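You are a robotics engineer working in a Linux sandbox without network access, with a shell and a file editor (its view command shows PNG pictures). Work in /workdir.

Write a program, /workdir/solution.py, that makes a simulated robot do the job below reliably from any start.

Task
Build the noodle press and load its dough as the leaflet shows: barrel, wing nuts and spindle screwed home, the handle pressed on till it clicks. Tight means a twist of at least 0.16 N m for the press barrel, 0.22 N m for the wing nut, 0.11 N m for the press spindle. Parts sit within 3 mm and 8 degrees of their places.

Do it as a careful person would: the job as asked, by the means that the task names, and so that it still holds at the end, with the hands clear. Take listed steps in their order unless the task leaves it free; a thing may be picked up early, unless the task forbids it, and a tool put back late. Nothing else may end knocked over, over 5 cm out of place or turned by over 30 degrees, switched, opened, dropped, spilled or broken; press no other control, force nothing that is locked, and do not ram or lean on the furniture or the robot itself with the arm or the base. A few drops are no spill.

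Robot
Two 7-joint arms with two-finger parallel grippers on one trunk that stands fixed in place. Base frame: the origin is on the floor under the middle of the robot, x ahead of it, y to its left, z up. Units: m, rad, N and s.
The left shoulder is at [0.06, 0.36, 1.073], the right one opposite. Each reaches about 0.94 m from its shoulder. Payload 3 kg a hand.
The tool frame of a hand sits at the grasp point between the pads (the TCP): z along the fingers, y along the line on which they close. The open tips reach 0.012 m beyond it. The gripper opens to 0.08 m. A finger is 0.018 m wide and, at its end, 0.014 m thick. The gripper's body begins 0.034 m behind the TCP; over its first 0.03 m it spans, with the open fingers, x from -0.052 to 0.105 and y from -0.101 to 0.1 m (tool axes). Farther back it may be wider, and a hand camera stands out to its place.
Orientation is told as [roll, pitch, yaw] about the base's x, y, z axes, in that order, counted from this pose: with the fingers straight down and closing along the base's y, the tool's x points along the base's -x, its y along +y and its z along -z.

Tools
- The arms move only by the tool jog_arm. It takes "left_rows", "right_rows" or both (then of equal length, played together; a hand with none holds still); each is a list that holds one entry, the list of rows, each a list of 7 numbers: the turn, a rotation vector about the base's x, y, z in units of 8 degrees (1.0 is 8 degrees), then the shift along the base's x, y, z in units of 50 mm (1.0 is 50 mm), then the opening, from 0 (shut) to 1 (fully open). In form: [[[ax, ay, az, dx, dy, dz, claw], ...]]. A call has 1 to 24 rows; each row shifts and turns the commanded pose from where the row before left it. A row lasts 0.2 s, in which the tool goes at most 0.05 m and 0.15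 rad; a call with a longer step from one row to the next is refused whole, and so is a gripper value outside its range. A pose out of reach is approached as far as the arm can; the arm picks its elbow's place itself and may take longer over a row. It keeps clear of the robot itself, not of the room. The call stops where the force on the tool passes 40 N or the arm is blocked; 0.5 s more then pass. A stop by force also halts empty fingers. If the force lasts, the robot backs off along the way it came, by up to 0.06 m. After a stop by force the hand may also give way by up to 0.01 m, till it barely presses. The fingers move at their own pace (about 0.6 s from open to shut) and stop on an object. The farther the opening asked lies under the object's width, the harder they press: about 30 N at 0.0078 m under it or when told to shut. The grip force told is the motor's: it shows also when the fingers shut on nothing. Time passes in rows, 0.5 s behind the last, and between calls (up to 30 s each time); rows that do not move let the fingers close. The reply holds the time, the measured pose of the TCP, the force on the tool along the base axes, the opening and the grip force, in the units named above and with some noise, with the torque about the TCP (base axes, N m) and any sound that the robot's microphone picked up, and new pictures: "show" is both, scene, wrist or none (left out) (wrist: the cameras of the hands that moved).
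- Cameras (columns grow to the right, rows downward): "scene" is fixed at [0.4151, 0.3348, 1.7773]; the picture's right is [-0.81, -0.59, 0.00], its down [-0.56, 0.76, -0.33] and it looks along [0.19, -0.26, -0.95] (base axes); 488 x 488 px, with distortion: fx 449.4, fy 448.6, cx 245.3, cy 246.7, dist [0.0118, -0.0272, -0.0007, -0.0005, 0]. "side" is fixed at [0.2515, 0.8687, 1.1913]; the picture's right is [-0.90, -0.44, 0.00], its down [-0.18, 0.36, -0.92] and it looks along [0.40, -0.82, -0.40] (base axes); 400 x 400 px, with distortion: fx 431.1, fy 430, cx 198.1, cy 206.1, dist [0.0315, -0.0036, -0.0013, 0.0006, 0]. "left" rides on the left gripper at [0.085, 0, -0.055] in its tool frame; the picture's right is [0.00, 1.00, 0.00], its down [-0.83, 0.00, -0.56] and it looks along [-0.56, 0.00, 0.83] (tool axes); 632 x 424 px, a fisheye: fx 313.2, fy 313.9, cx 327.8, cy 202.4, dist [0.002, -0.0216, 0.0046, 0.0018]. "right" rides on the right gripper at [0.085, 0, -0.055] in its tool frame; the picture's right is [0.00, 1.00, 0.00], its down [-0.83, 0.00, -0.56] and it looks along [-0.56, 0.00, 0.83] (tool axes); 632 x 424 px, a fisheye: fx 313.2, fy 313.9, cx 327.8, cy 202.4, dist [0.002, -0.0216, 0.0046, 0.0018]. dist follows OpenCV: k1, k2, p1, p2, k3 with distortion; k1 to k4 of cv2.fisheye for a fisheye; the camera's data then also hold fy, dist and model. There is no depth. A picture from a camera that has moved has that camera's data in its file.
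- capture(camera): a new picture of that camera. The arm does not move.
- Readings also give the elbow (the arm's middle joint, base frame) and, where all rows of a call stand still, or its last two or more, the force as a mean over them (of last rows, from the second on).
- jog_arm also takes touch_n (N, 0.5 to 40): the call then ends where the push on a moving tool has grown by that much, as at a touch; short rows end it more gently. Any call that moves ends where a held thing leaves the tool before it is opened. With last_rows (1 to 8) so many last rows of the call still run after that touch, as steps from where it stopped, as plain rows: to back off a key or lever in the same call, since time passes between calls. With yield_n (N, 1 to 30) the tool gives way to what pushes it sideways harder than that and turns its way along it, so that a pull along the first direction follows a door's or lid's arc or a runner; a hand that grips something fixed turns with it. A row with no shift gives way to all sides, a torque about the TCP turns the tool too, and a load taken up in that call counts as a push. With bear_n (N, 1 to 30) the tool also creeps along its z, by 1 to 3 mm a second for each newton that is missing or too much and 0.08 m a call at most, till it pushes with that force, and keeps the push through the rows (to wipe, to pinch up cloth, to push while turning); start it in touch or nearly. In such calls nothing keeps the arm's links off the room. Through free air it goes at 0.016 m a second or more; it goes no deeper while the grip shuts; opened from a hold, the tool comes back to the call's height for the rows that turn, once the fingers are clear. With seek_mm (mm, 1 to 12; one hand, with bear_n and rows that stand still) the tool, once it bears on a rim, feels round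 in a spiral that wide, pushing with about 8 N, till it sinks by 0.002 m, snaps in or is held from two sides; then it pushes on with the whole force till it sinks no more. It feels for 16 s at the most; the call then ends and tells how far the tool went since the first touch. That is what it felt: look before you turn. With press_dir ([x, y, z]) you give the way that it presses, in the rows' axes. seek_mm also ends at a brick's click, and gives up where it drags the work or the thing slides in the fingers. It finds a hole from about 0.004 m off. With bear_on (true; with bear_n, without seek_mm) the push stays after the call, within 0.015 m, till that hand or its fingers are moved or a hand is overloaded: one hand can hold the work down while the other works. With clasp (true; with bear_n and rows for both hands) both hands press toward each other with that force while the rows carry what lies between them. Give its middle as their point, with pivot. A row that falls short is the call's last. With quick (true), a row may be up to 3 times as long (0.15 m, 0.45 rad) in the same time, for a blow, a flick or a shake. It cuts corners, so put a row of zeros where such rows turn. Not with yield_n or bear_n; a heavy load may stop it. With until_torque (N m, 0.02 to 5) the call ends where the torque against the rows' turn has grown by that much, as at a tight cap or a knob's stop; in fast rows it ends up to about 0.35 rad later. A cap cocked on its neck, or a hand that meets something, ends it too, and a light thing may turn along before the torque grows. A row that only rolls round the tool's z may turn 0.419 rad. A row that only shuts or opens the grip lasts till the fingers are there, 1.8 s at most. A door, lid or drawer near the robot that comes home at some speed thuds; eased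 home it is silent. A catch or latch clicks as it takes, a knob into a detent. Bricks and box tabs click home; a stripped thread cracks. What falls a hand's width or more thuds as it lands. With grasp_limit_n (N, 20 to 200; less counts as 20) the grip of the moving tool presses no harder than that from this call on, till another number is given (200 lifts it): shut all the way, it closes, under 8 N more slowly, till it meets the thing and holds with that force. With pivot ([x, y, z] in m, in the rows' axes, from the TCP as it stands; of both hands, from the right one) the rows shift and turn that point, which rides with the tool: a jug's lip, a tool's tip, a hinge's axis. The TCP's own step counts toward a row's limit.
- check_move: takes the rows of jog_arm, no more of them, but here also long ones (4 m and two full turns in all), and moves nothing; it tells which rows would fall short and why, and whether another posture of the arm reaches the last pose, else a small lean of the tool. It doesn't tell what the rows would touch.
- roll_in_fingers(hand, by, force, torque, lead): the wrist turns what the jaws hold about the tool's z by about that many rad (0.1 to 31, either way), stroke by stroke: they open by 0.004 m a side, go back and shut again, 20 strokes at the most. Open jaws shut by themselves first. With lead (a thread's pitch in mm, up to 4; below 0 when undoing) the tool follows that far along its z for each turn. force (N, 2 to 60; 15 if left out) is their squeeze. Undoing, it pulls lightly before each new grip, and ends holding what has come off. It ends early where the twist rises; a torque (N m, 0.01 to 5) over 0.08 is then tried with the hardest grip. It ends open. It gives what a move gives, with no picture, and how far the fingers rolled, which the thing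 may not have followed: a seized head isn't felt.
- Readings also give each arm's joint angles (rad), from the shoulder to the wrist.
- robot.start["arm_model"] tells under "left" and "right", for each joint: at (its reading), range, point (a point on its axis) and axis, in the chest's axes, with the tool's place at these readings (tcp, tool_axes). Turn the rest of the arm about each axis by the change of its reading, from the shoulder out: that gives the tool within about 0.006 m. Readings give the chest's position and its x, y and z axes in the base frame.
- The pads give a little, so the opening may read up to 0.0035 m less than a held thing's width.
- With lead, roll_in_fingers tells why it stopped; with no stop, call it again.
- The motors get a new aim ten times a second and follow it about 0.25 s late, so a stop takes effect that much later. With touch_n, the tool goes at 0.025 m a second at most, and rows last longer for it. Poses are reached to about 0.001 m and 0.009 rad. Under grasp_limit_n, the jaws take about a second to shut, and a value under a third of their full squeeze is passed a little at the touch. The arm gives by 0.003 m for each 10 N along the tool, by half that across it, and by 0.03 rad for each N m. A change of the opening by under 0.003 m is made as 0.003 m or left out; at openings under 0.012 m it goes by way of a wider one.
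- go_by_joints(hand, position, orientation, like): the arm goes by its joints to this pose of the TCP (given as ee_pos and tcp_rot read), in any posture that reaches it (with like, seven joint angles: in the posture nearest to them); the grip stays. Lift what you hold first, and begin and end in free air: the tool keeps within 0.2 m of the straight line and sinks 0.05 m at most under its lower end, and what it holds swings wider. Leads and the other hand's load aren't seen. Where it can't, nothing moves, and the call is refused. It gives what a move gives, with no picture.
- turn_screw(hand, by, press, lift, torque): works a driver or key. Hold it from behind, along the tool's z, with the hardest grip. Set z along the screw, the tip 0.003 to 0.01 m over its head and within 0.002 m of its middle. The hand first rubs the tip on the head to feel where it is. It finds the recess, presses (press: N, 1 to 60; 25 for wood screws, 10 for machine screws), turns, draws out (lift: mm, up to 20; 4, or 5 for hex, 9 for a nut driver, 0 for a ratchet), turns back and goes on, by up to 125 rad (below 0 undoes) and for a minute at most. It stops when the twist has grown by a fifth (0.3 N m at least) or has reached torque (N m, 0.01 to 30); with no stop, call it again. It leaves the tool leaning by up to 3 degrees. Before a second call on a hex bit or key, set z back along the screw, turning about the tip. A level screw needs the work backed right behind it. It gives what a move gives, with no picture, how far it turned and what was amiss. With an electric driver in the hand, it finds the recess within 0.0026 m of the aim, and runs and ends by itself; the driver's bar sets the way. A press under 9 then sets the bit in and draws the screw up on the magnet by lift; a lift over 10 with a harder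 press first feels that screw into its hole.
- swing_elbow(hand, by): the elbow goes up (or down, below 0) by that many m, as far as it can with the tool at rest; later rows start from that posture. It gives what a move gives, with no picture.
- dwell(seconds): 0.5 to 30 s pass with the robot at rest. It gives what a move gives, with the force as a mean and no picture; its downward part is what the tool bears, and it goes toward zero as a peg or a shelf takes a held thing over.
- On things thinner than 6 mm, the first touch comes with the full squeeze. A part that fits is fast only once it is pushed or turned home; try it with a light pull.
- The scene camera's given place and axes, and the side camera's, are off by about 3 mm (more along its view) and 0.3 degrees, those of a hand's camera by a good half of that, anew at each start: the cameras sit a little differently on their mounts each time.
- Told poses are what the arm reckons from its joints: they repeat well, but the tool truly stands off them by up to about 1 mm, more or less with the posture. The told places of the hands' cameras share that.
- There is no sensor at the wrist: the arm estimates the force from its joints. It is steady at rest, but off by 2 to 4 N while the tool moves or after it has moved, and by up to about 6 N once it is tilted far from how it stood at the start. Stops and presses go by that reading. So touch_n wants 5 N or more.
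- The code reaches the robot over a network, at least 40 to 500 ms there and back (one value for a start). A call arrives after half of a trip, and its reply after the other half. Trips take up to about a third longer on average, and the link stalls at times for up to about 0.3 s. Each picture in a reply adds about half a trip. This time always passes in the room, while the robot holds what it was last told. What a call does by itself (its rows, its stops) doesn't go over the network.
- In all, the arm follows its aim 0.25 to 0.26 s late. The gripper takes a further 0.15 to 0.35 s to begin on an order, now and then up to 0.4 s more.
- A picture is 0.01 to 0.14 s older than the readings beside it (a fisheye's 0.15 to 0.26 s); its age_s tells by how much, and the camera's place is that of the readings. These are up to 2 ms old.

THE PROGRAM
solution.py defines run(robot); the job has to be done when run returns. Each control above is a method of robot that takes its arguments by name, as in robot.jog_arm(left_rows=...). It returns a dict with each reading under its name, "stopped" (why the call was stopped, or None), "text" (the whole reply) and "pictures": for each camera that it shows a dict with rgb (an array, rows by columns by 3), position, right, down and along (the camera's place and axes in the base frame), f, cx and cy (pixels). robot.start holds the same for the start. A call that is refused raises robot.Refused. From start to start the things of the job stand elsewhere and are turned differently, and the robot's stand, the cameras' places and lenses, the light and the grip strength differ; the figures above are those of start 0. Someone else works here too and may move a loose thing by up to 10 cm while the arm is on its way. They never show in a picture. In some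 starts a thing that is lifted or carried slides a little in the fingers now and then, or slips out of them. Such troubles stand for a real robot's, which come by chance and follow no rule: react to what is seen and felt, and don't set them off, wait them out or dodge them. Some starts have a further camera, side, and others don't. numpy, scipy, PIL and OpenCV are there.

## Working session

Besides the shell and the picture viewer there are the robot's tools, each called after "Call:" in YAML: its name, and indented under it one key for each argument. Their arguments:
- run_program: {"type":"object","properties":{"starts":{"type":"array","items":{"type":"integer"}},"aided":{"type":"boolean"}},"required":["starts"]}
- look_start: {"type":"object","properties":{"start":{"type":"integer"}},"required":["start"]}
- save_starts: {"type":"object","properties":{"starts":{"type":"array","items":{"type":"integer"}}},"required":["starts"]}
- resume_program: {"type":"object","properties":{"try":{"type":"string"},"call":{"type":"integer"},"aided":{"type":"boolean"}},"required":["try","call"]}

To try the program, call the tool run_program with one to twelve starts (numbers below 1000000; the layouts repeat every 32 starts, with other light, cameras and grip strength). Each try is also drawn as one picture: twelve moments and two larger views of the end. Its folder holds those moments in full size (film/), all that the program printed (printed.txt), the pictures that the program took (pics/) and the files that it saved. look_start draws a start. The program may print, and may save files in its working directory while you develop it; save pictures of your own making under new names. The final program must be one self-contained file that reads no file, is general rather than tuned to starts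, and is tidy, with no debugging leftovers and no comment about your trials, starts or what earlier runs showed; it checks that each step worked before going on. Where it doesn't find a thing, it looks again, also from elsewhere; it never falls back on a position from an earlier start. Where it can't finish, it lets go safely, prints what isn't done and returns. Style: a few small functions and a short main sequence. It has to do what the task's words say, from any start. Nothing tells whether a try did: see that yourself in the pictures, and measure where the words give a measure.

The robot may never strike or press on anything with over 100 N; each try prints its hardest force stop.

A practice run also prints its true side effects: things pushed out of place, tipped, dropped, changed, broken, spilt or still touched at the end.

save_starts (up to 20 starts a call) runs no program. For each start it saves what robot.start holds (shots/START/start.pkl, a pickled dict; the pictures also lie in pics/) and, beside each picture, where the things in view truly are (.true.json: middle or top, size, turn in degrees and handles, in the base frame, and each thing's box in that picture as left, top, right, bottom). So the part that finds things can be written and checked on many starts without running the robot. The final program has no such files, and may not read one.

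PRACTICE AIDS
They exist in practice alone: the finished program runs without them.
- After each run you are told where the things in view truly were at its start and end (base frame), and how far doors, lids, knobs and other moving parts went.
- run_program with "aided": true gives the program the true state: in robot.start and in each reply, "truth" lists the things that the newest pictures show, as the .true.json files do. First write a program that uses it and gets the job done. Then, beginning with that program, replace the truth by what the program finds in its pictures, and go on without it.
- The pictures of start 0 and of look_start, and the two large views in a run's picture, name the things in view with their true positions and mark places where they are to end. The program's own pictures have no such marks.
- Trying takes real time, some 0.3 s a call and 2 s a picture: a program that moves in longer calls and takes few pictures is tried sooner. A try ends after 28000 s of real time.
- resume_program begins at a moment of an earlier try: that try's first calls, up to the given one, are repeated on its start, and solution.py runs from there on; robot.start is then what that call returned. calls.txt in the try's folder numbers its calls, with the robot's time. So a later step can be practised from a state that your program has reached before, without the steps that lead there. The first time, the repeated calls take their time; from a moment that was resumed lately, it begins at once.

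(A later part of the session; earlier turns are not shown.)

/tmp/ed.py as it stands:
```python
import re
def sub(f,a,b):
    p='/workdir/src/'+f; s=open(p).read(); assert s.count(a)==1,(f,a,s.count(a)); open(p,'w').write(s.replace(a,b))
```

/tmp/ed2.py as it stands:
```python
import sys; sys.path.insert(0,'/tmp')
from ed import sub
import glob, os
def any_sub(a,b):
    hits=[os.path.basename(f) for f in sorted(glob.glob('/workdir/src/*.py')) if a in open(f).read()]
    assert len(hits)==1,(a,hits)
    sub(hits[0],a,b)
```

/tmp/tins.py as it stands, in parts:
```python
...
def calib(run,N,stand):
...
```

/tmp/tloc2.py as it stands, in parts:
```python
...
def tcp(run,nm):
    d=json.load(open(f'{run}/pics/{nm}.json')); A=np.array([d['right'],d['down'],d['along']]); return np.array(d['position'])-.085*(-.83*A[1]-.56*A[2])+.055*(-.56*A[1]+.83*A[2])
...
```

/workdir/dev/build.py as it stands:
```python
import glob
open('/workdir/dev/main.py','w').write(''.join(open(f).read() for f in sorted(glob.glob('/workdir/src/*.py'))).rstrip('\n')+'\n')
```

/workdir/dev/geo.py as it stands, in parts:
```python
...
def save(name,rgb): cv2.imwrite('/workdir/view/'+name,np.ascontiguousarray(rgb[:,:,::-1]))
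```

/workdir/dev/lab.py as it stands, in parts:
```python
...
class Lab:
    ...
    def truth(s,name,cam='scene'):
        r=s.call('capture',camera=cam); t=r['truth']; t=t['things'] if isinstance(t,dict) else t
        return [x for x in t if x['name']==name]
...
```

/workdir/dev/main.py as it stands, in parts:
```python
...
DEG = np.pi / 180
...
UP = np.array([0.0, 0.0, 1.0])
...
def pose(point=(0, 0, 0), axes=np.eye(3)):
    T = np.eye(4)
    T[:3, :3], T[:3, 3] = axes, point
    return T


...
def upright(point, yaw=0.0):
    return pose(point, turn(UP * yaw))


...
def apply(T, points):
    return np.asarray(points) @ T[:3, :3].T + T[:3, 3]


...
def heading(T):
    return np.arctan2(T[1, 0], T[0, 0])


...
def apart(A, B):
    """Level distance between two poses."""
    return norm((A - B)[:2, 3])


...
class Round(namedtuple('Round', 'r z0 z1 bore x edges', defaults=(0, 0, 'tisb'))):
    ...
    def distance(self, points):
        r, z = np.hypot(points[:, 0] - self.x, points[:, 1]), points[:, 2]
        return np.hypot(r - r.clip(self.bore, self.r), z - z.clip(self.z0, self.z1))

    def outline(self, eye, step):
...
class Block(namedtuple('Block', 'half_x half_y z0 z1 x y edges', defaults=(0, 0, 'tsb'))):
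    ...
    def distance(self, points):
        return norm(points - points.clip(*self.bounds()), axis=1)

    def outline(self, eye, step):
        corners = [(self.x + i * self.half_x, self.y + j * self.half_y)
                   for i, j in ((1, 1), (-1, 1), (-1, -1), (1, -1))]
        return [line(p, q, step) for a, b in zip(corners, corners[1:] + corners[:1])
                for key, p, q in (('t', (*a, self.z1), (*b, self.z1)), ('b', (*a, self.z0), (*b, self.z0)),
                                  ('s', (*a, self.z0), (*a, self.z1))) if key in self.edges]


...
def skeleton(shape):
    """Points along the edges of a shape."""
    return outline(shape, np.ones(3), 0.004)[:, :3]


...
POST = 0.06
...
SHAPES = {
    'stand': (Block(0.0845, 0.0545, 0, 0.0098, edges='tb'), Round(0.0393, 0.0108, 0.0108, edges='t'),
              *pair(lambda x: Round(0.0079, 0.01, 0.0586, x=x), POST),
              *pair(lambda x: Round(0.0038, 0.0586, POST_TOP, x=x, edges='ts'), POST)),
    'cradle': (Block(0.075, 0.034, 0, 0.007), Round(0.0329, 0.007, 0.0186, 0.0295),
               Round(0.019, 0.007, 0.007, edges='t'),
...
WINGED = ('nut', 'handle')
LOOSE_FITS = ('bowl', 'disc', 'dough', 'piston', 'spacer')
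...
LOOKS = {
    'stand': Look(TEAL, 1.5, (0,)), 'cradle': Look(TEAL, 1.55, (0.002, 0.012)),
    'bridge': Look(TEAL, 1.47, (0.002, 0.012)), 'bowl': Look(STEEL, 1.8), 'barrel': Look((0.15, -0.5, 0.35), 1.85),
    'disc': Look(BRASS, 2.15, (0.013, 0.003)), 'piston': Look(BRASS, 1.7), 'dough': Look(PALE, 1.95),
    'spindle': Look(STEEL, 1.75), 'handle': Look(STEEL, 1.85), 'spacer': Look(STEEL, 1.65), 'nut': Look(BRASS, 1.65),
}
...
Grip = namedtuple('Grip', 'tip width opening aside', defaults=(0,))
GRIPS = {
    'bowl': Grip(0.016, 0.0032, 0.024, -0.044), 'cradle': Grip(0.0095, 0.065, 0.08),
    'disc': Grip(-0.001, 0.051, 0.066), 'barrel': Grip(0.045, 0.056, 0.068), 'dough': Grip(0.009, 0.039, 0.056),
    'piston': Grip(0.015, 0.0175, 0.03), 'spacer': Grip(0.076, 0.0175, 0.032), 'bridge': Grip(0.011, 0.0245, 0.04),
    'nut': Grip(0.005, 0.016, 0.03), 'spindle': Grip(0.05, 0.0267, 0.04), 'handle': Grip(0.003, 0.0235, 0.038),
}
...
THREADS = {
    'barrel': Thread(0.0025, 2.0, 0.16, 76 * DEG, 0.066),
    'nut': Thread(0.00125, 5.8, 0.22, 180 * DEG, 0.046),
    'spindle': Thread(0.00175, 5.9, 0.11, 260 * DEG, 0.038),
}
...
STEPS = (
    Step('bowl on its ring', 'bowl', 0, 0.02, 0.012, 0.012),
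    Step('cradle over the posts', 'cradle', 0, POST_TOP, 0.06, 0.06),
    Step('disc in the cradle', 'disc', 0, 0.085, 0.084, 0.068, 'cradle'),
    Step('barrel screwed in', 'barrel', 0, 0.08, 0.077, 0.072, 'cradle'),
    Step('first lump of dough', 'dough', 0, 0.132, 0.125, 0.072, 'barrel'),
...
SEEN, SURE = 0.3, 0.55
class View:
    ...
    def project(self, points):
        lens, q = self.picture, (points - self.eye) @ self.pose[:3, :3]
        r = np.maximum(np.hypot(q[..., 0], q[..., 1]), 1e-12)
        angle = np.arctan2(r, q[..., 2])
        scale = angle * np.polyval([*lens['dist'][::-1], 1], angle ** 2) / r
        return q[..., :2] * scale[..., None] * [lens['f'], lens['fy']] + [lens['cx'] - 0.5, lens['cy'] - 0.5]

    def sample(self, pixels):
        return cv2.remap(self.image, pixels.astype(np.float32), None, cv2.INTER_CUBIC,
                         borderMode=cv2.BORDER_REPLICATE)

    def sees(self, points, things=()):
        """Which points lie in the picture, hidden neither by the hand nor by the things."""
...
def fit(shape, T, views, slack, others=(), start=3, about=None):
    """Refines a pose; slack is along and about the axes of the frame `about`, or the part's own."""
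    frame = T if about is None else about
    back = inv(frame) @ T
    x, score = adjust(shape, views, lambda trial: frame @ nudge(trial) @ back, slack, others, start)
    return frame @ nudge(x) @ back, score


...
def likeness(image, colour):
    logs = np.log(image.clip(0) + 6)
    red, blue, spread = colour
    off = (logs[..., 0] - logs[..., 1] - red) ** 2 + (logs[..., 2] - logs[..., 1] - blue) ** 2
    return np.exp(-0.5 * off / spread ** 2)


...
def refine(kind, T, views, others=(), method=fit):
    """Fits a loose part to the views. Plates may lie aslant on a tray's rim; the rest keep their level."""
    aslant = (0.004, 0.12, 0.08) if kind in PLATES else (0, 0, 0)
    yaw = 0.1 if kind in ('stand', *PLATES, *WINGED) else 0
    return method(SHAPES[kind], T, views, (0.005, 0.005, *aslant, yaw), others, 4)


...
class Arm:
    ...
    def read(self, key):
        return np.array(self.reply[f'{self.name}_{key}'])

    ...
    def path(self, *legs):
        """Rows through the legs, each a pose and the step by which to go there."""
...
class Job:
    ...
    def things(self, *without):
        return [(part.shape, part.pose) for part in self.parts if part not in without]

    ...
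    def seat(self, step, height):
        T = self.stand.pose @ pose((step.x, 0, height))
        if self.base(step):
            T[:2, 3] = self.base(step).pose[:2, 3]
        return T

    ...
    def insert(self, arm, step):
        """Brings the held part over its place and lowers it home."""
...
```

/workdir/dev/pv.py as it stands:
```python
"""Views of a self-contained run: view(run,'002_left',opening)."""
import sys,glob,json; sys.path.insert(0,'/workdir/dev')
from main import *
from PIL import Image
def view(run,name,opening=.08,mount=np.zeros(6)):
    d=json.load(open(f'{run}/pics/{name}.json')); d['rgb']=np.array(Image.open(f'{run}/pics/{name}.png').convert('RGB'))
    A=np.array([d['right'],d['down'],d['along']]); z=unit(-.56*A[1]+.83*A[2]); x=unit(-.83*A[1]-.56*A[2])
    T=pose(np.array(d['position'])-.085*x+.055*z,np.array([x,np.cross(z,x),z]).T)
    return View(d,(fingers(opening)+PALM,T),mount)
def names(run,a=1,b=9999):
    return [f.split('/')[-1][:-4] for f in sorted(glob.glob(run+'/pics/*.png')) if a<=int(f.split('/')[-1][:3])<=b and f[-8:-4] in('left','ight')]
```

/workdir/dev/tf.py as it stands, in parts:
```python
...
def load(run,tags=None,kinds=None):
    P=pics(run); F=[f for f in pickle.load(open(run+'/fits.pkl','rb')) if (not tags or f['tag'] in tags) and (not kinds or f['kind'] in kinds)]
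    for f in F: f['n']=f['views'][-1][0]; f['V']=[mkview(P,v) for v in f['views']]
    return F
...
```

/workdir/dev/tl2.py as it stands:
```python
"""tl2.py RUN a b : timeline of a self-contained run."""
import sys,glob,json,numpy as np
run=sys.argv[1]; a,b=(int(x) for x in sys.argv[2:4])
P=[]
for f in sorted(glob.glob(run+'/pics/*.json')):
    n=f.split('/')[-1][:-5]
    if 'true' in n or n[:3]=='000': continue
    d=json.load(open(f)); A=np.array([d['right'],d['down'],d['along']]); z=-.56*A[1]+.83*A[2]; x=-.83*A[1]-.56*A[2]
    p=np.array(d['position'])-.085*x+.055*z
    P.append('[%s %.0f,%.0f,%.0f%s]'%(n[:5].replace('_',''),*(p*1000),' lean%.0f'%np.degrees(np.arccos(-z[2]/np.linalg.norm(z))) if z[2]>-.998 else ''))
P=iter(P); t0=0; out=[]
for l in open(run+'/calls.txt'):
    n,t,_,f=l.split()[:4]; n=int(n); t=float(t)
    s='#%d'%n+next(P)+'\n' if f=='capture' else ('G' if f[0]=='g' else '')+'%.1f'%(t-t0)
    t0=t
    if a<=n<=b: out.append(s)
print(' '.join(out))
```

```bash
cd /workdir && cat /tmp/tins.py; ls runs | tail -40; python3 dev/tl2.py runs/041_start270 325 425 2>&1 | head -120
```

```text
import sys,pickle; sys.path.insert(0,'/workdir/dev'); sys.path.insert(0,'/tmp')
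from tloc2 import *
def calib(run,N,stand):
    out={}
    for i in range(len(N)-4):
        p=np.array([tcp(run,n) for n in N[i:i+4]]); h=N[i][4:]
        if h not in out and abs(p[:,2]-[1.03,1,1.03,1]).max()<.004:
            V=[view(run,n) for n in N[i:i+4]]; c=np.mean([apply(v.hand[1],[-.06,0,0]) for v in V],axis=0); best=[]
            for dy in (0,-.04,.04):
                S=upright([*c[:2],TABLE],heading(stand)+dy)
                def place(x):
                    for v in V: v.remount(x[6:])
                    return S@nudge(x[:6])
                x,sc=adjust(SHAPES['stand'],V,place,[.01,.01,.0003,0,0,.05]+[.002]*3+[.004]*3,start=8); best.append(((x[6:],S@nudge(x[:6]*[1,1,0,0,0,1])),sc))
            out[h],S=best_of(best)[0]
    return out,S
res=[]
for run in sorted(glob.glob('/workdir/runs/03[4-7]_start*'))[int(sys.argv[1])::2]:
    s=int(run.split('start')[1]); N=names(run,20)
    if len(N)<30: continue
    t=[t for t in truth(s%32) if t['name']=='press stand'][0]; MT,S=calib(run,N,upright(t['centre'],t['yaw']*DEG))
    Pn=np.array([tcp(run,n) for n in N]); k=0
    for i,nm in enumerate(N):
        if nm[4:]=='right' and abs(Pn[i,2]-.908)<.004 and norm(Pn[i,:2]-S[:2,3])<.06 and k<2 and Pn[i+1,2]>.99:
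            step=STEPS[4+k]; k+=1
            for j in (i+1,i+2,i+3):
                if norm(Pn[j,:2]-Pn[i,:2])>.01 or Pn[j,2]<.99: break
                v=view(run,N[j],.056,MT['right']); S[:2,3]=Pn[i,:2]
                built=lambda S:[(SHAPES[st.kind],S@pose((st.x,0,st.seat))) for st in STEPS[:3+k]]
                S,ss=refine('stand',S,[v],built(S),search)
                B=fit(SHAPES['barrel'],S@pose((0,0,.072)),[v],(.001,.001,0,0,0,0))[0]
                T=pose([*B[:2,3],TABLE+step.seat]); th=built(S); th[3]=(SHAPES['barrel'],B)
                F,sc=search(SHAPES['dough'],T,[v],(.002,.002,.002,0,0,0),th+[(SHAPES['stand'],S)],start=3)
                print(s,k,N[j][:3],'%.2f'%sc,((F-T)[:3,3]*1e3).round(1),len(v.outline(SHAPES['dough'],T,th)),end=' | ')
                res.append((run,N[j],v.project(T[:3,3]+UP*.02),[v.project(apply(X,v.outline(SHAPES['dough'],X,th)[:,:3])) for X in (F,)],s,k))
    print()
pickle.dump(res,open('/tmp/ins%s.pkl'%sys.argv[1],'wb'))
035_start119
035_start2
035_start21
035_start30
036_start227
036_start231
036_start233
036_start242
037_start230
037_start232
037_start234
037_start235
037_start236
037_start237
037_start238
037_start239
038_start235
038_start240
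038_start241
038_start244
038_start246
038_start249
038_start251
038_start252
039_start241
039_start246
039_start249
039_start252
040_start241
040_start246
040_start249
040_start252
041_start255
041_start267
041_start269
041_start270
041_start272
041_start278
041_start283
041_start284
5.0 3.4 4.8 3.4 4.8 3.5 4.5 3.8 4.6 3.8 4.6 3.4 4.7 3.4 4.8 3.4 4.9 1.6 5.6 3.8 5.0 7.3 5.2 5.0 7.2 5.4 4.6 8.5 5.6 4.3 6.4 6.0 1.7 2.7 #359[407r 648,2,1003]
 G2.7 #361[409r 590,-115,1002]
 G2.9 3.0 #364[412r 590,-115,801]
 4.6 1.7 3.6 G2.7 #369[417r 656,124,1002]
 2.2 #371[419r 656,124,956]
 6.4 2.7 1.6 1.4 1.0 2.2 3.5 4.8 3.5 5.1 3.4 4.9 3.4 5.0 3.7 5.0 3.5 4.2 3.4 5.1 3.4 4.6 3.5 4.9 3.4 5.5 3.5 5.5 1.6 5.6 5.5 4.9 2.8 1.4 2.6 #407[458r 656,125,1002]
 G3.3 #409[460r 616,-205,1002]
 3.2 #411[462r 616,-204,846]
 3.5 2.0 3.2 G4.6 #416[467r 650,65,1025]
 2.3 #418[469r 649,66,997]
 1.8 3.3 1.6 1.4 1.0 2.0 4.4
```

```bash
cd /workdir && cat > /tmp/tins3.py <<'EOF'
import sys,pickle; sys.path.insert(0,'/workdir/dev'); sys.path.insert(0,'/tmp')
src=open('/tmp/tins.py').read().split('res=[]')[0]; exec(src)
res=[]
def face_points(shape):
    f=shape[0]
    g=np.mgrid[-.08:.08:.0015,-.05:.05:.0015].reshape(2,-1).T; P=np.c_[g,np.full(len(g),f.z1)]
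    return P[f.distance(P)<1e-6]
def colour(v,kind,T,o):
    P=apply(T,face_points(SHAPES[kind])); P=P[v.sees(P,[(SHAPES[kind],T)]+o)]
    if len(P)<4: return -1,0
    return float(np.mean(likeness(v.sample(v.project(P)[None])[0],LOOKS[kind].colour))),len(P)
for run in (sorted(glob.glob('/workdir/runs/03[4-7]_start*'))+sorted(glob.glob('/workdir/runs/041_start*')))[int(sys.argv[1])::int(sys.argv[2])]:
    s=int(run.split('start')[1]); N=names(run,20)
    if len(N)<30: continue
    t=[t for t in truth(s%32) if t['name']=='press stand'][0]; MT,S=calib(run,N,upright(t['centre'],t['yaw']*DEG))
    Pn=np.array([tcp(run,n) for n in N]); groups=[]; cur=[]
    first=max(i for i in range(len(N)-4) if abs(Pn[i:i+4,2]-[1.03,1,1.03,1]).max()<.004)+4
    last=np.array(Pn[-1,:2]) if s not in (119,237) else S[:2,3]
    for i in range(first,len(N)):
        if norm(Pn[i,:2]-last)<.075 and abs(Pn[i,2]-1.06)>.003: cur.append(i)
        else:
            if len(cur)>=3: groups.append(cur)
            cur=[]
    if len(cur)>=3: groups.append(cur)
    S[:2,3]=last; print(s,[len(g) for g in groups],flush=True)
    mounted=[]
    for k,(step,g) in enumerate(zip(STEPS,groups)):
        j=g[-1]
        v=view(run,N[j],GRIPS[step.kind].opening,MT[N[j][4:]])
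        th=lambda:[(sh,S@L) for sh,L in mounted]
        S,ss=refine('stand',S,[v],th(),search)
        play=.002 if step.kind in LOOSE_FITS else .0005; slack=(play,play,.002,0,0,.2*(step.kind in WINGED))
        T=S@pose((step.x,0,step.seat))
        if step.kind=='spacer' or step.kind=='nut':
            x=apply(inv(S),Pn[j])[0]; T=S@pose((np.sign(x)*POST,0,step.seat))
        if step.kind in WINGED: T=upright(T[:3,3],heading(v.hand[1]))
        o=th()+[(SHAPES['stand'],S)]
        F,sc=fit(SHAPES[step.kind],T,[v],slack,o,start=3)
        row=dict(name=step.name,s=s,n=N[j],ss=ss,sc=sc,d=apart(F,T)*1e3,dz=abs(F[2,3]-T[2,3])*1e3,col=colour(v,step.kind,F,o),T=T,S=S.copy(),o=o,mt=MT[N[j][4:]],run=run)
        if k:
            n0=N[groups[k-1][-1]]; v0=view(run,n0,GRIPS[STEPS[k-1].kind].opening,MT[n0[4:]])
            S0=refine('stand',S,[v0],th(),search)[0]; C=S0@inv(S); o0=[(sh,C@X) for sh,X in o]
            F0,sc0=fit(SHAPES[step.kind],C@T,[v0],slack,o0,start=3)
            row.update(n0=n0,sc0=sc0,d0=apart(F0,C@T)*1e3,dz0=abs(F0[2,3]-T[2,3])*1e3,col0=colour(v0,step.kind,F0,o0),T0=C@T,o0=o0,mt0=MT[n0[4:]])
        res.append(row)
        mounted.append((SHAPES[step.kind],inv(S)@T))
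pickle.dump(res,open('/tmp/insb%s.pkl'%sys.argv[1],'wb'))
EOF
nproc; cd /tmp; time (for i in 0 1 2 3; do OMP_NUM_THREADS=1 python3 /tmp/tins3.py $i 4 > /tmp/insb$i.log 2>&1 & done; wait); cat /tmp/insb?.log
```

```text
2
119 [3, 3, 3, 3, 3, 3, 3, 3, 3, 3, 3, 3, 3]
119 [3, 3, 3, 3, 3, 3, 3, 3, 3, 3, 3, 3, 3, 3]
227 [3, 3, 3, 3, 3, 5, 3, 3, 3, 3, 3, 3, 3, 3]
230 [3, 3, 3, 3, 3, 4, 3, 3, 3, 3, 3, 3, 3, 3]
236 [3, 3, 3, 3, 3, 3, 3, 3, 3, 3, 3, 3, 3, 3]
255 [3, 3, 3, 3, 3, 3, 3, 3, 3, 3, 3, 3, 3, 3]
272 [3, 3, 3, 3, 3, 3, 3, 3, 3, 3, 3, 3, 3, 3]
120 [3, 3, 3, 3, 3, 3, 3, 3, 3, 3, 3, 3, 3, 3]
2 [3, 3, 3, 3, 3, 3, 3, 3, 3, 3, 3, 3, 3, 3]
231 [3, 3, 3, 3, 3, 3, 3, 3, 3, 3, 3, 3, 3, 3]
232 [3, 3, 3, 3, 3, 4, 3, 3, 3, 3, 3, 3, 3, 3]
237 [3, 3, 3, 3, 3, 3, 3, 3, 3, 3, 3]
267 [3, 3, 3, 3, 3, 3, 3, 3, 3, 3, 3, 3, 3, 3]
278 [3, 3, 3, 3, 3, 3, 3, 3, 3, 3, 3, 3, 3, 3]
147 [3, 3, 3, 3, 3, 4, 3, 3, 3, 3, 3, 3, 3, 3]
21 [3, 3, 3, 3, 3, 3, 3, 3, 3, 3, 3, 3, 3, 3]
233 [3, 3, 3, 3, 3, 3, 3, 3, 3, 3, 3, 3, 3, 3]
234 [3, 3, 3, 3, 3, 5, 3, 3, 3, 3, 3, 3, 3, 3]
238 [3, 3, 3, 3, 3, 3, 3, 3, 3, 3, 3, 3, 3, 3]
269 [3, 3, 3, 3, 3, 3, 3, 3, 3, 3, 3, 3, 5, 3]
283 [3, 3, 3, 3, 3, 3, 3, 3, 3, 3, 3, 3, 3]
157 [3, 4, 3, 3, 3, 3, 3, 3, 3, 3, 3, 3, 3, 3]
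30 [3, 3, 3, 3, 3, 3, 3, 3, 3, 3, 3, 3, 3, 3]
242 [3, 3, 3, 3, 3, 3, 3, 3, 3, 3, 3, 3, 3, 3]
239 [3, 3, 3, 3, 3, 4, 3, 3, 3, 3, 3, 3, 3, 3]
270 [3, 3, 3, 3, 3, 3, 3, 3, 3, 3, 3, 3, 3]
284 [3, 3, 3, 3, 3, 3, 3, 3, 3, 3, 3, 3, 3, 3]
real	1m27.384s
user	2m41.645s
sys	0m1.149s
```

```bash
cd /tmp && cat > /tmp/tinsr.py <<'EOF'
import sys,pickle; sys.path.insert(0,'/workdir/dev')
from main import *
R=[r for i in range(4) for r in pickle.load(open('/tmp/insb%d.pkl'%i,'rb'))]
R=[r for r in R if not (r['s']==283) ]
for st in STEPS:
    X=[r for r in R if r['name']==st.name]
    f=lambda v:' '.join('%2d'%round(100*a) for a in v)
    print(st.name)
    print('  P sc ',f(sorted(r['sc'] for r in X)[:12]), '  low:',[r['s'] for r in sorted(X,key=lambda r:r['sc'])[:3]])
    print('  P col',f(sorted(r['col'][0] for r in X)[:12]), '  low:',[r['s'] for r in sorted(X,key=lambda r:r['col'][0])[:3]],min(r['col'][1] for r in X))
    if 'sc0' in X[0]:
        print('  A sc ',f(sorted((r['sc0']*(r['d0']<5 and r['dz0']<6) for r in X),reverse=True)[:12]))
        print('  A col',f(sorted((r['col0'][0] for r in X),reverse=True)[:12]))
EOF
python3 /tmp/tinsr.py
```

```text
bowl on its ring
  P sc  71 72 72 73 74 74 74 75 76 76 77 77   low: [157, 2, 231]
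  P col 75 80 87 89 89 89 90 90 90 92 92 93   low: [272, 147, 236] 127
cradle over the posts
  P sc  56 58 58 62 62 63 63 64 64 64 65 66   low: [157, 269, 147]
  P col 62 63 67 67 69 73 74 74 76 76 76 77   low: [272, 270, 233] 3747
  A sc  22 22 22 20 19 19 19 19 19 18 18 18
  A col 40 35 35 35 34 34 33 33 33 33 32 32
disc in the cradle
  P sc  54 63 94 95 95 95 95 95 95 96 96 96   low: [119, 238, 284]
  P col 83 87 89 89 90 90 90 90 90 90 90 90   low: [272, 236, 238] 950
  A sc  68 68 57 56 56 55 52 51 50 49 48 47
  A col  4  4  3  3  3  3  3  3  2  2  2  2
barrel screwed in
  P sc  52 54 55 56 58 58 58 60 60 60 60 60   low: [147, 238, 236]
  P col 43 46 50 50 52 52 53 53 54 55 58 58   low: [238, 236, 232] 170
  A sc  42 40 39 38 38 37 37 36 36 35 35 35
  A col 64 64 63 62 62 62 62 62 62 61 61 61
first lump of dough
  P sc  53 57 58 59 59 62 64 64 64 64 64 64   low: [157, 278, 269]
  P col 64 64 66 70 70 73 75 76 77 78 79 79   low: [119, 119, 227] 436
  A sc  65 64 60 54 45 40 39 32 31 22 18 18
  A col  0  0  0  0  0  0  0  0  0  0  0  0
second lump of dough
  P sc  29 32 35 39 41 41 43 47 47 49 50 52   low: [233, 157, 21]
  P col 68 71 73 73 73 78 78 79 83 83 83 84   low: [119, 119, 236] 564
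  A sc  36 35 34 34 32 32 32 30 29 28 28 28
  A col 59 55 55 55 55 53 53 52 51 51 51 51
piston on the dough
  P sc  60 60 61 62 63 64 72 74 74 74 75 75   low: [272, 157, 269]
  P col 49 51 53 54 55 55 56 58 58 60 60 61   low: [227, 272, 2] 569
  A sc  55 48 43 36  0  0  0  0  0  0  0  0
  A col 44 40 40 39 39 39 39 38 38 38 38 38
first spacer
  P sc  56 68 68 68 69 69 69 70 71 73 75 76   low: [242, 269, 237]
  P col 78 85 87 87 88 89 90 90 90 91 92 92   low: [272, 147, 120] 51
  A sc  28 15 14 13 13 13 12 12 11 11 11 10
  A col 60 58 57 57 56 55 55 54 54 54 53 53
second spacer
  P sc  14 19 21 35 55 61 62 62 62 65 66 66   low: [239, 284, 21]
  P col 74 78 79 79 81 83 85 87 87 87 87 88   low: [272, 284, 237] 51
  A sc  29 26 23 23 21 20 20 19 18 18 17 16
  A col 40 38 32 27 26 22 19 19 19 18 18 16
bridge over the posts
  P sc  14 45 49 55 55 61 64 64 65 65 66 66   low: [21, 278, 233]
  P col 65 66 66 68 69 70 73 74 74 74 75 75   low: [21, 233, 272] 1356
  A sc  29 26 26 21 20 20 19 17 16 16 16 15
  A col 21 20 20 20 19 18 16 15 15 15 15 12
first wing nut screwed on
  P sc  30 54 55 55 55 56 57 57 58 58 59 59   low: [21, 157, 242]
  P col 25 26 37 40 41 50 51 57 58 61 65 66   low: [30, 227, 2] 54
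  A sc  36 34 30 29 29 27 27 27 26 25 25 25
  A col  8  6  5  5  5  5  4  4  4  4  3  3
second wing nut screwed on
  P sc  28 45 52 54 54 55 56 58 58 58 58 58   low: [21, 242, 239]
  P col 12 27 32 37 42 43 44 48 54 58 60 65   low: [270, 231, 236] 54
  A sc  59 35 34 33 27 26 26 26 24 21 18 12
  A col 78  2  2  2  2  2  1  1  1  0  0  0
spindle screwed in
  P sc  39 46 47 49 50 51 52 52 52 52 52 54   low: [270, 230, 232]
  P col 66 72 74 75 76 78 79 79 80 80 80 81   low: [272, 147, 239] 203
  A sc  54 21 21 20 19 19 19 18 17 15 15 13
  A col 81 65 54 45 44 44 43 41 37 36 36 33
handle pressed on
  P sc  70 71 72 72 72 73 73 74 76 76 76 77   low: [242, 157, 21]
  P col 71 71 72 73 74 75 76 76 77 77 77 78   low: [272, 147, 2] 148
  A sc  34 28 28 27 27 25 25 25 24 24 24 23
  A col 81 78 76 76 74 74 72 71 69 68 67 67
```

```bash
cd /workdir && cat dev/slides.py; python3 dev/slides.py runs/02[69]_start* runs/03[345]_start* runs/038_start* 2>&1 | tail -60
```

```text
import sys,pickle; sys.path.insert(0,'/workdir/dev')
from tf import *
for run in sys.argv[1:]:
    F=[f for f in pickle.load(open(run+'/fits.pkl','rb')) if f['tag']=='measure_hold']; seen=set(); out=[]
    for f in F:
        n=f['views'][0][0]
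        if n in seen: continue
        seen.add(n); A=f['about']; d=(inv(A)@f['T']@inv(f['T0'])@A)[:3,3]; p=apply(inv(A),f['T'][:3,3])-apply(inv(A),f['T0'][:3,3])
        if norm(p)>.002 or f['score']<.35: out.append('%s#%d%s%.2f'%(f['kind'][:4],n,mm(p),f['score']))
    print(run[5:],' '.join(out).replace(', ',','))
026_start0 pist#178[-1.8,0.1,2.3]0.64 spac#193[-1.9,0.8,1.0]0.80 spin#376[-1.6,0.2,1.3]0.45
026_start1 disc#93[1.1,0.1,-1.9]0.86 nut#294[1.1,-0.2,-1.8]0.54 hand#429[2.2,-0.1,-1.3]0.57
026_start2 pist#225[-1.8,-0.0,6.5]0.59
026_start5 pist#158[-2.5,-0.3,2.6]0.64 spac#173[-1.2,-0.8,2.1]0.64
029_start34 bowl#74[-1.9,-1.6,1.3]0.51
029_start36 pist#218[-2.3,-0.3,1.4]0.65 hand#415[1.9,0.3,-1.3]0.65
029_start53 pist#207[-1.9,0.7,1.0]0.61
029_start58 barr#123[-1.1,-1.0,-1.5]0.64 pist#192[-1.8,0.1,1.1]0.67 brid#253[0.7,-0.5,-1.9]0.48 hand#395[2.6,0.1,-1.8]0.60
033_start105 bowl#66[-2.1,0.6,1.1]0.62
033_start126 
033_start149 bowl#43[0.7,-2.1,0.1]0.62 disc#108[-2.1,-0.4,2.5]0.86 brid#174[-0.3,1.6,1.3]0.47
033_start34 
034_start119 barr#101[-1.4,-0.5,2.0]0.48
034_start120 pist#188[-1.9,-0.4,1.1]0.64 hand#384[2.4,-0.5,-1.6]0.59
034_start147 pist#185[-2.1,-0.2,1.3]0.69 hand#385[2.3,0.1,-2.4]0.65
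034_start157 bowl#44[-0.1,-2.2,-0.4]0.56 crad#74[1.9,0.2,-2.5]0.20 pist#178[-1.7,0.7,0.9]0.57 pist#180[1.1,0.0,-2.8]0.52 hand#397[2.0,0.6,-1.1]0.69
035_start119 crad#60[-0.6,0.2,2.6]0.57 disc#76[-2.8,0.6,2.7]0.91 pist#160[-1.9,-1.0,1.2]0.63 brid#235[-0.7,0.0,4.3]0.68 spin#344[-2.0,0.6,0.3]0.50 spin#346[1.9,-0.3,-1.2]0.48 hand#380[3.1,-1.0,-2.0]0.63
035_start2 disc#145[-1.5,0.5,1.8]0.81 barr#160[-0.5,1.1,1.9]0.46 barr#162[0.5,-1.0,-1.8]0.47 hand#450[2.4,0.3,-1.4]0.66
035_start21 bowl#47[-2.1,1.5,3.8]0.62 pist#165[-2.2,-0.4,0.8]0.50 hand#363[2.5,-0.9,-1.0]0.60
035_start30 bowl#64[-0.7,-1.6,-3.2]0.66 bowl#66[-2.5,-0.1,3.9]0.55 pist#181[-2.3,-0.2,1.4]0.65 spac#196[2.5,0.3,-3.0]0.81 brid#230[-1.8,0.0,2.0]0.66
038_start235 brid#287[-2.7,-1.1,2.6]0.58
038_start240 
038_start241 
038_start244 
038_start246 
038_start249 
038_start251 bowl#66[-2.3,-0.2,0.8]0.53 crad#80[1.5,0.3,4.1]0.50
038_start252 bowl#46[-1.5,-1.0,0.9]0.58 disc#78[1.9,0.8,-0.9]0.71 nut#253[1.6,0.5,-1.2]0.55 nut#301[3.2,1.2,-1.4]0.51 nut#312[-3.7,-0.6,4.4]0.44
```

```bash
cd /tmp && cat >> /tmp/tinsr.py <<'EOF'
print()
for r in R:
    if r['sc']*r['col'][0]<.22: print(r['name'],r['s'],r['n'],'ss %.2f sc %.2f col %.2f d %.1f dz %.1f'%(r['ss'],r['sc'],r['col'][0],r['d'],r['dz']))
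print()
for st in STEPS[1:]:
    X=[r for r in R if r['name']==st.name]
    print(st.name, 'absent passing: %d of %d'%(sum(r['sc0']*r['col0'][0]>.1 and r['d0']<5 and r['dz0']<6 for r in X),len(X)))
EOF
python3 /tmp/tinsr.py | tail -42
```

```text
  P col 12 27 32 37 42 43 44 48 54 58 60 65   low: [270, 231, 236] 54
  A sc  59 35 34 33 27 26 26 26 24 21 18 12
  A col 78  2  2  2  2  2  1  1  1  0  0  0
spindle screwed in
  P sc  39 46 47 49 50 51 52 52 52 52 52 54   low: [270, 230, 232]
  P col 66 72 74 75 76 78 79 79 80 80 80 81   low: [272, 147, 239] 203
  A sc  54 21 21 20 19 19 19 18 17 15 15 13
  A col 81 65 54 45 44 44 43 41 37 36 36 33
handle pressed on
  P sc  70 71 72 72 72 73 73 74 76 76 76 77   low: [242, 157, 21]
  P col 71 71 72 73 74 75 76 76 77 77 77 78   low: [272, 147, 2] 148
  A sc  34 28 28 27 27 25 25 25 24 24 24 23
  A col 81 78 76 76 74 74 72 71 69 68 67 67

first wing nut screwed on 227 356_right ss 0.63 sc 0.62 col 0.26 d 0.5 dz 0.9
second wing nut screwed on 236 350_right ss 0.63 sc 0.61 col 0.32 d 0.5 dz 1.1
first wing nut screwed on 2 410_right ss 0.57 sc 0.55 col 0.37 d 0.3 dz 1.2
second wing nut screwed on 231 375_right ss 0.61 sc 0.56 col 0.27 d 0.7 dz 0.3
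second spacer 21 242_right ss 0.55 sc 0.21 col 0.81 d 1.2 dz 1.1
bridge over the posts 21 265_left ss 0.37 sc 0.14 col 0.65 d 0.4 dz 0.0
first wing nut screwed on 21 316_right ss 0.48 sc 0.30 col 0.41 d 0.8 dz 0.1
second wing nut screwed on 21 365_right ss 0.79 sc 0.28 col 0.54 d 0.2 dz 1.9
second wing nut screwed on 269 353_right ss 0.55 sc 0.54 col 0.37 d 0.8 dz 0.8
first wing nut screwed on 157 321_right ss 0.64 sc 0.54 col 0.40 d 0.4 dz 0.7
first wing nut screwed on 30 331_right ss 0.58 sc 0.60 col 0.25 d 0.2 dz 1.3
second spacer 239 263_right ss 0.55 sc 0.14 col 0.79 d 1.4 dz 0.5
second wing nut screwed on 270 498_right ss 0.66 sc 0.73 col 0.12 d 0.4 dz 0.5
second spacer 284 233_right ss 0.53 sc 0.19 col 0.78 d 0.8 dz 0.1

cradle over the posts absent passing: 0 of 26
disc in the cradle absent passing: 0 of 26
barrel screwed in absent passing: 26 of 26
first lump of dough absent passing: 0 of 26
second lump of dough absent passing: 22 of 26
piston on the dough absent passing: 4 of 26
first spacer absent passing: 1 of 26
second spacer absent passing: 0 of 26
bridge over the posts absent passing: 0 of 26
first wing nut screwed on absent passing: 0 of 26
second wing nut screwed on absent passing: 1 of 25
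spindle screwed in absent passing: 1 of 25
handle pressed on absent passing: 21 of 23
```

```bash
cd /tmp && cat > /tmp/tinsv.py <<'EOF'
import sys,pickle; sys.path.insert(0,'/workdir/dev')
from pv import *
R=[r for i in range(4) for r in pickle.load(open('/tmp/insb%d.pkl'%i,'rb'))]
K={s.name:s.kind for s in STEPS}
want=[(270,'498'),(227,'356'),(30,'331'),(231,'375'),(239,'263'),(284,'233'),(21,'242'),(21,'265')]
tiles=[]
for s,n in want:
    r=[r for r in R if r['s']==s and r['n'][:3]==n][0]; kind=K[r['name']]
    v=view(r['run'],r['n'],GRIPS[kind].opening,r['mt']); T=r['T']
    c=v.project(apply(T,[0,0,SHAPES[kind][0].z1])).astype(int); h=45
    im=cv2.resize(np.ascontiguousarray(np.pad(v.picture['rgb'],((h,h),(h,h),(0,0)))[c[1]:c[1]+2*h,c[0]:c[0]+2*h]),None,fx=3.5,fy=3.5,interpolation=cv2.INTER_CUBIC)
    P=v.project(apply(T,v.outline(SHAPES[kind],T,r['o'])[:,:3]))
    for p in (P-c+h+.5)*3.5: cv2.circle(im,tuple(p.astype(int)),1,(255,0,0),-1)
    cv2.putText(im,'%d %s'%(s,n),(5,15),0,.5,(255,255,0),1); tiles.append(im)
Image.fromarray(np.vstack([np.hstack(tiles[:4]),np.hstack(tiles[4:])])).save('/workdir/view/ins3.png')
EOF
python3 /tmp/tinsv.py
```

```text
(no output)
```

View /workdir/view/ins3.png

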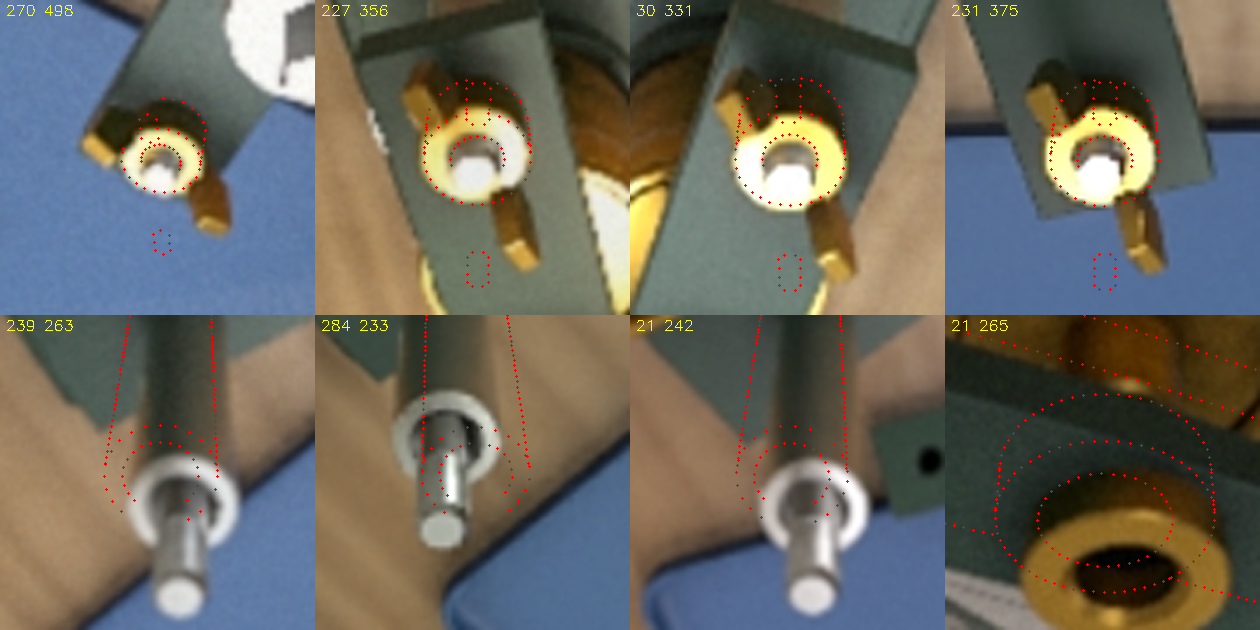

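```bash
cd /workdir && cat > /tmp/e42.py <<'EOF'
import sys; sys.path.insert(0,'/tmp')
from ed2 import any_sub
any_sub("'nut': Grip(0.005, 0.016, 0.03),","'nut': Grip(0.0025, 0.016, 0.03),")
any_sub("""        thread, home = THREADS[step.kind], self.seat(step, step.seat + GRIPS[step.kind].tip + 0.012)
""","""        thread, home = THREADS[step.kind], self.seat(step, step.seat + max(GRIPS[step.kind].tip, 0.005) + 0.012)
""")
any_sub("""        return abs(self.width - width) < min(0.012, 0.7 * width) and self.read('grip_force') >= force""",
"""        return abs(self.width - width) < min(0.012, 0.35 * width + 0.0012) and self.read('grip_force') >= force""")
any_sub('''    def outline(self, shape, T, others):
        edges = outline(shape, apply(inv(T), self.eye)''','''    def shows(self, kind, T, others):
        """Whether the middle of the part's top face is in sight and has its colour."""
        points = apply(T, skeleton(SHAPES[kind][:1]) * [0.6, 0.6, 0] + UP * SHAPES[kind][0].z1)
        alike = likeness(self.sample(self.project(points)[None])[0], LOOKS[kind].colour)
        return np.mean(alike * self.sees(points, others)) > 0.15

    def outline(self, shape, T, others):
        edges = outline(shape, apply(inv(T), self.eye)''')
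any_sub('''        """Checks by eye that the part is on its seat, if need be from other sides."""''',
'''        """Checks by eye that the part is on its seat, if need be from other sides. Disc and dough are
        told by their colour, as their rims look like those of the press around them."""''')
any_sub("""            if score > SEEN / 2 and apart(found, T) < 0.005 and abs(found[2, 3] - T[2, 3]) < 0.006:
""","""            seen = view.shows(step.kind, found, self.things(part)) if step.kind in ('disc', 'dough') else score > SEEN
            if seen and apart(found, T) < 0.005 and abs(found[2, 3] - T[2, 3]) < 0.006:
""")
EOF
python3 /tmp/e42.py && python3 dev/build.py && awk 'length>120' dev/main.py; cat > /tmp/tinss.py <<'EOF'
import sys,pickle; sys.path.insert(0,'/workdir/dev')
from pv import *
R=[r for i in range(4) for r in pickle.load(open('/tmp/insb%d.pkl'%i,'rb'))]
def val(v,kind,T,o):
    points = apply(T, skeleton(SHAPES[kind][:1]) * [0.6, 0.6, 0] + UP * SHAPES[kind][0].z1)
    alike = likeness(v.sample(v.project(points)[None])[0], LOOKS[kind].colour)
    a=np.mean(alike * v.sees(points, o)); assert (a>.15)==v.shows(kind,T,o); return a
for k,st in enumerate(STEPS):
    if st.kind not in('disc','dough'): continue
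    X=[r for r in R if r['name']==st.name]
    P=sorted(val(view(r['run'],r['n'],GRIPS[st.kind].opening,r['mt']),st.kind,r['T'],r['o']) for r in X)
    A=sorted((val(view(r['run'],r['n0'],GRIPS[STEPS[k-1].kind].opening,r['mt0']),st.kind,r['T0'],r['o0']) for r in X),reverse=True)
    print(st.name,np.round(P[:10],2),np.round(A[:10],2))
EOF
python3 /tmp/tinss.py; grep -h " inspect " runs/0[23]*_start*/log.txt | awk '{print $5,$6}' | sort -k1,1 -k2,2n | awk '{c[$1]++; if(c[$1]<=6) s[$1]=s[$1]" "$2} END{for(k in s) print k,c[k],s[k]}'; grep -h " close " runs/0[23]*_start*/log.txt | grep True | awk '{print $7}' | sort -n | awk '{printf "%s ",substr($1,4,3)}' | tr ' ' '\n' | uniq -c | awk '{printf "%s:%s ",$2,$1}'
```

```text
disc in the cradle [0.71 0.83 0.83 0.84 0.87 0.87 0.87 0.88 0.88 0.88] [0.04 0.04 0.04 0.04 0.04 0.03 0.03 0.03 0.03 0.03]
first lump of dough [0.55 0.55 0.55 0.56 0.59 0.6  0.61 0.63 0.64 0.64] [0. 0. 0. 0. 0. 0. 0. 0. 0. 0.]
second lump of dough [0.   0.78 0.78 0.79 0.84 0.84 0.88 0.91 0.91 0.93] [0.64 0.63 0.6  0.59 0.59 0.58 0.58 0.58 0.58 0.58]
spindle 17  0.55 0.56 0.57 0.57 0.57 0.58
spacer 55  0.57 0.57 0.58 0.58 0.59 0.61
cradle 31  0.43 0.54 0.55 0.57 0.59 0.59
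barrel 23  0.55 0.55 0.56 0.57 0.57 0.57
0.21 1  d
0.12 1  d
nut 37  0.55 0.56 0.57 0.57 0.58 0.58
0.98 1  d
0.31 1  d
0.22 1  d
dough 47  0.47 0.48 0.52 0.52 0.54 0.56
piston 22  0.54 0.70 0.70 0.71 0.71 0.73
0.26 1  d
0.72 1  d
0.63 1  d
0.45 1  d
bridge 24  0.24 0.31 0.52 0.52 0.57 0.57
0.82 1  d
disc 27  0.62 0.94 0.94 0.95 0.95 0.96
bowl 29  0.62 0.71 0.72 0.72 0.73 0.74
0.56 1  d
handle 16  0.59 0.60 0.62 0.66 0.67 0.67
0.94 1  d
:22 019:4 020:7 022:4 023:3 024:1 025:3 026:1 027:1 028:2 029:1 030:2 033:1 147:3 148:3 149:1 150:5 151:3 152:6 153:1 154:3 155:4 156:2 158:2 160:6 161:2 162:2 163:13 164:4 166:2 167:6 168:5 169:5 170:10 171:4 172:2 173:12 174:5 175:6 176:1 232:4 233:4 234:5 235:2 244:1 245:8 246:1 247:1 248:3 249:1 250:6 252:1 253:1 254:1 255:2 256:1 265:1 266:5 267:8 268:3 269:1 326:1 339:1 343:2 346:1 347:1 353:1 357:1 359:1 368:1 374:2 375:1 381:1 382:3 384:2 386:1 387:1 388:1 389:4 390:3 391:1 392:3 393:7 394:5 395:3 508:1 509:5 510:13 511:4 512:10 513:4 549:1 552:2 557:1 559:2 560:2 561:2 562:2 563:4 564:1 565:5 566:4 567:2 646:7 650:1 652:1 655:4 656:3 657:9 658:8 
```

```bash
cd /workdir && grep -H -B3 -A6 -E "inspect bridge 0.(24|31)" runs/0[23]*_start*/log.txt | cut -c1-190; cat >> /tmp/tinss.py <<'EOF'
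for r in R:
    if r['name']==STEPS[5].name and val(view(r['run'],r['n'],.056,r['mt']),'dough',r['T'],r['o'])<.3: print(r['run'],r['n'],r['sc'],r['col'],r['ss'],r['d'],r['dz'])
EOF
python3 /tmp/tinss.py | tail -1
```

```text
runs/026_start5/log.txt-#213 427s r1704     lower left [524.8, 60.9, 922.8] F [3.1, 0.8, -4.2] Tz 0.01 w 0.0245 g 30.2  row 4 (left hand): it sank and bears again, or is held from two sides 
runs/026_start5/log.txt-#214 428s r1713     lower True [-1.9,-0.2,158.5][0.9,-0.4,177.2] F [-1.0, 3.1, 1.9]
runs/026_start5/log.txt-#216 431s r1728     follow_stand stand 0.80 d [-0.2,-0.3,0.0][0.0,0.0,0.1]
runs/026_start5/log.txt:#216 431s r1729     inspect bridge 0.31 d [1.9,-0.1,-0.1][0.0,0.0,0.0]
runs/026_start5/log.txt-#216 431s r1729 do first wing nut screwed on
runs/026_start5/log.txt-#219 437s r1746     locate nut [490.5,-280.9,744.0][0.0,0.0,-90.5] 0.83
runs/026_start5/log.txt-#221 440s r1757     locate nut [490.8,-281.6,744.0][0.0,0.0,-88.6] 0.67
runs/026_start5/log.txt-#223 446s r1772     close True w 0.0160 g 30.3 open 0.000 z 761.6
runs/026_start5/log.txt-#226 452s r1792     measure_hold nut 0.58 d [-0.7,0.1,0.5][-0.0,0.0,0.0]
runs/026_start5/log.txt-#226 452s r1792     measure_hold nut 0.66 d [-0.1,0.0,-0.0][0.0,1.0,3.1]
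--
runs/033_start149/log.txt-#183 400s r1799     lower left [525.3, 57.0, 925.0] F [2.4, -1.1, 2.9] Tz 0.29 w 0.0245 g 28.1 stopped in row 1 (left hand): TOUCH 
runs/033_start149/log.txt-#183 400s r1799     lower True [-0.1,-2.1,158.0][-0.1,0.1,178.8] F [2.4, -1.1, 2.9]
runs/033_start149/log.txt-#185 402s r1810     follow_stand stand 0.56 d [6.0,2.4,0.0][0.0,0.0,0.5]
runs/033_start149/log.txt:#185 402s r1811     inspect bridge 0.24 d [-0.9,-2.0,-0.2][0.0,0.0,-0.0]
runs/033_start149/log.txt-#185 402s r1811 END
/workdir/runs/041_start283 231_right 0.26573433089290077 (0.00586731405928731, 598) 0.6363585175147819 0.9317543959199254 0.6692537396240095
```

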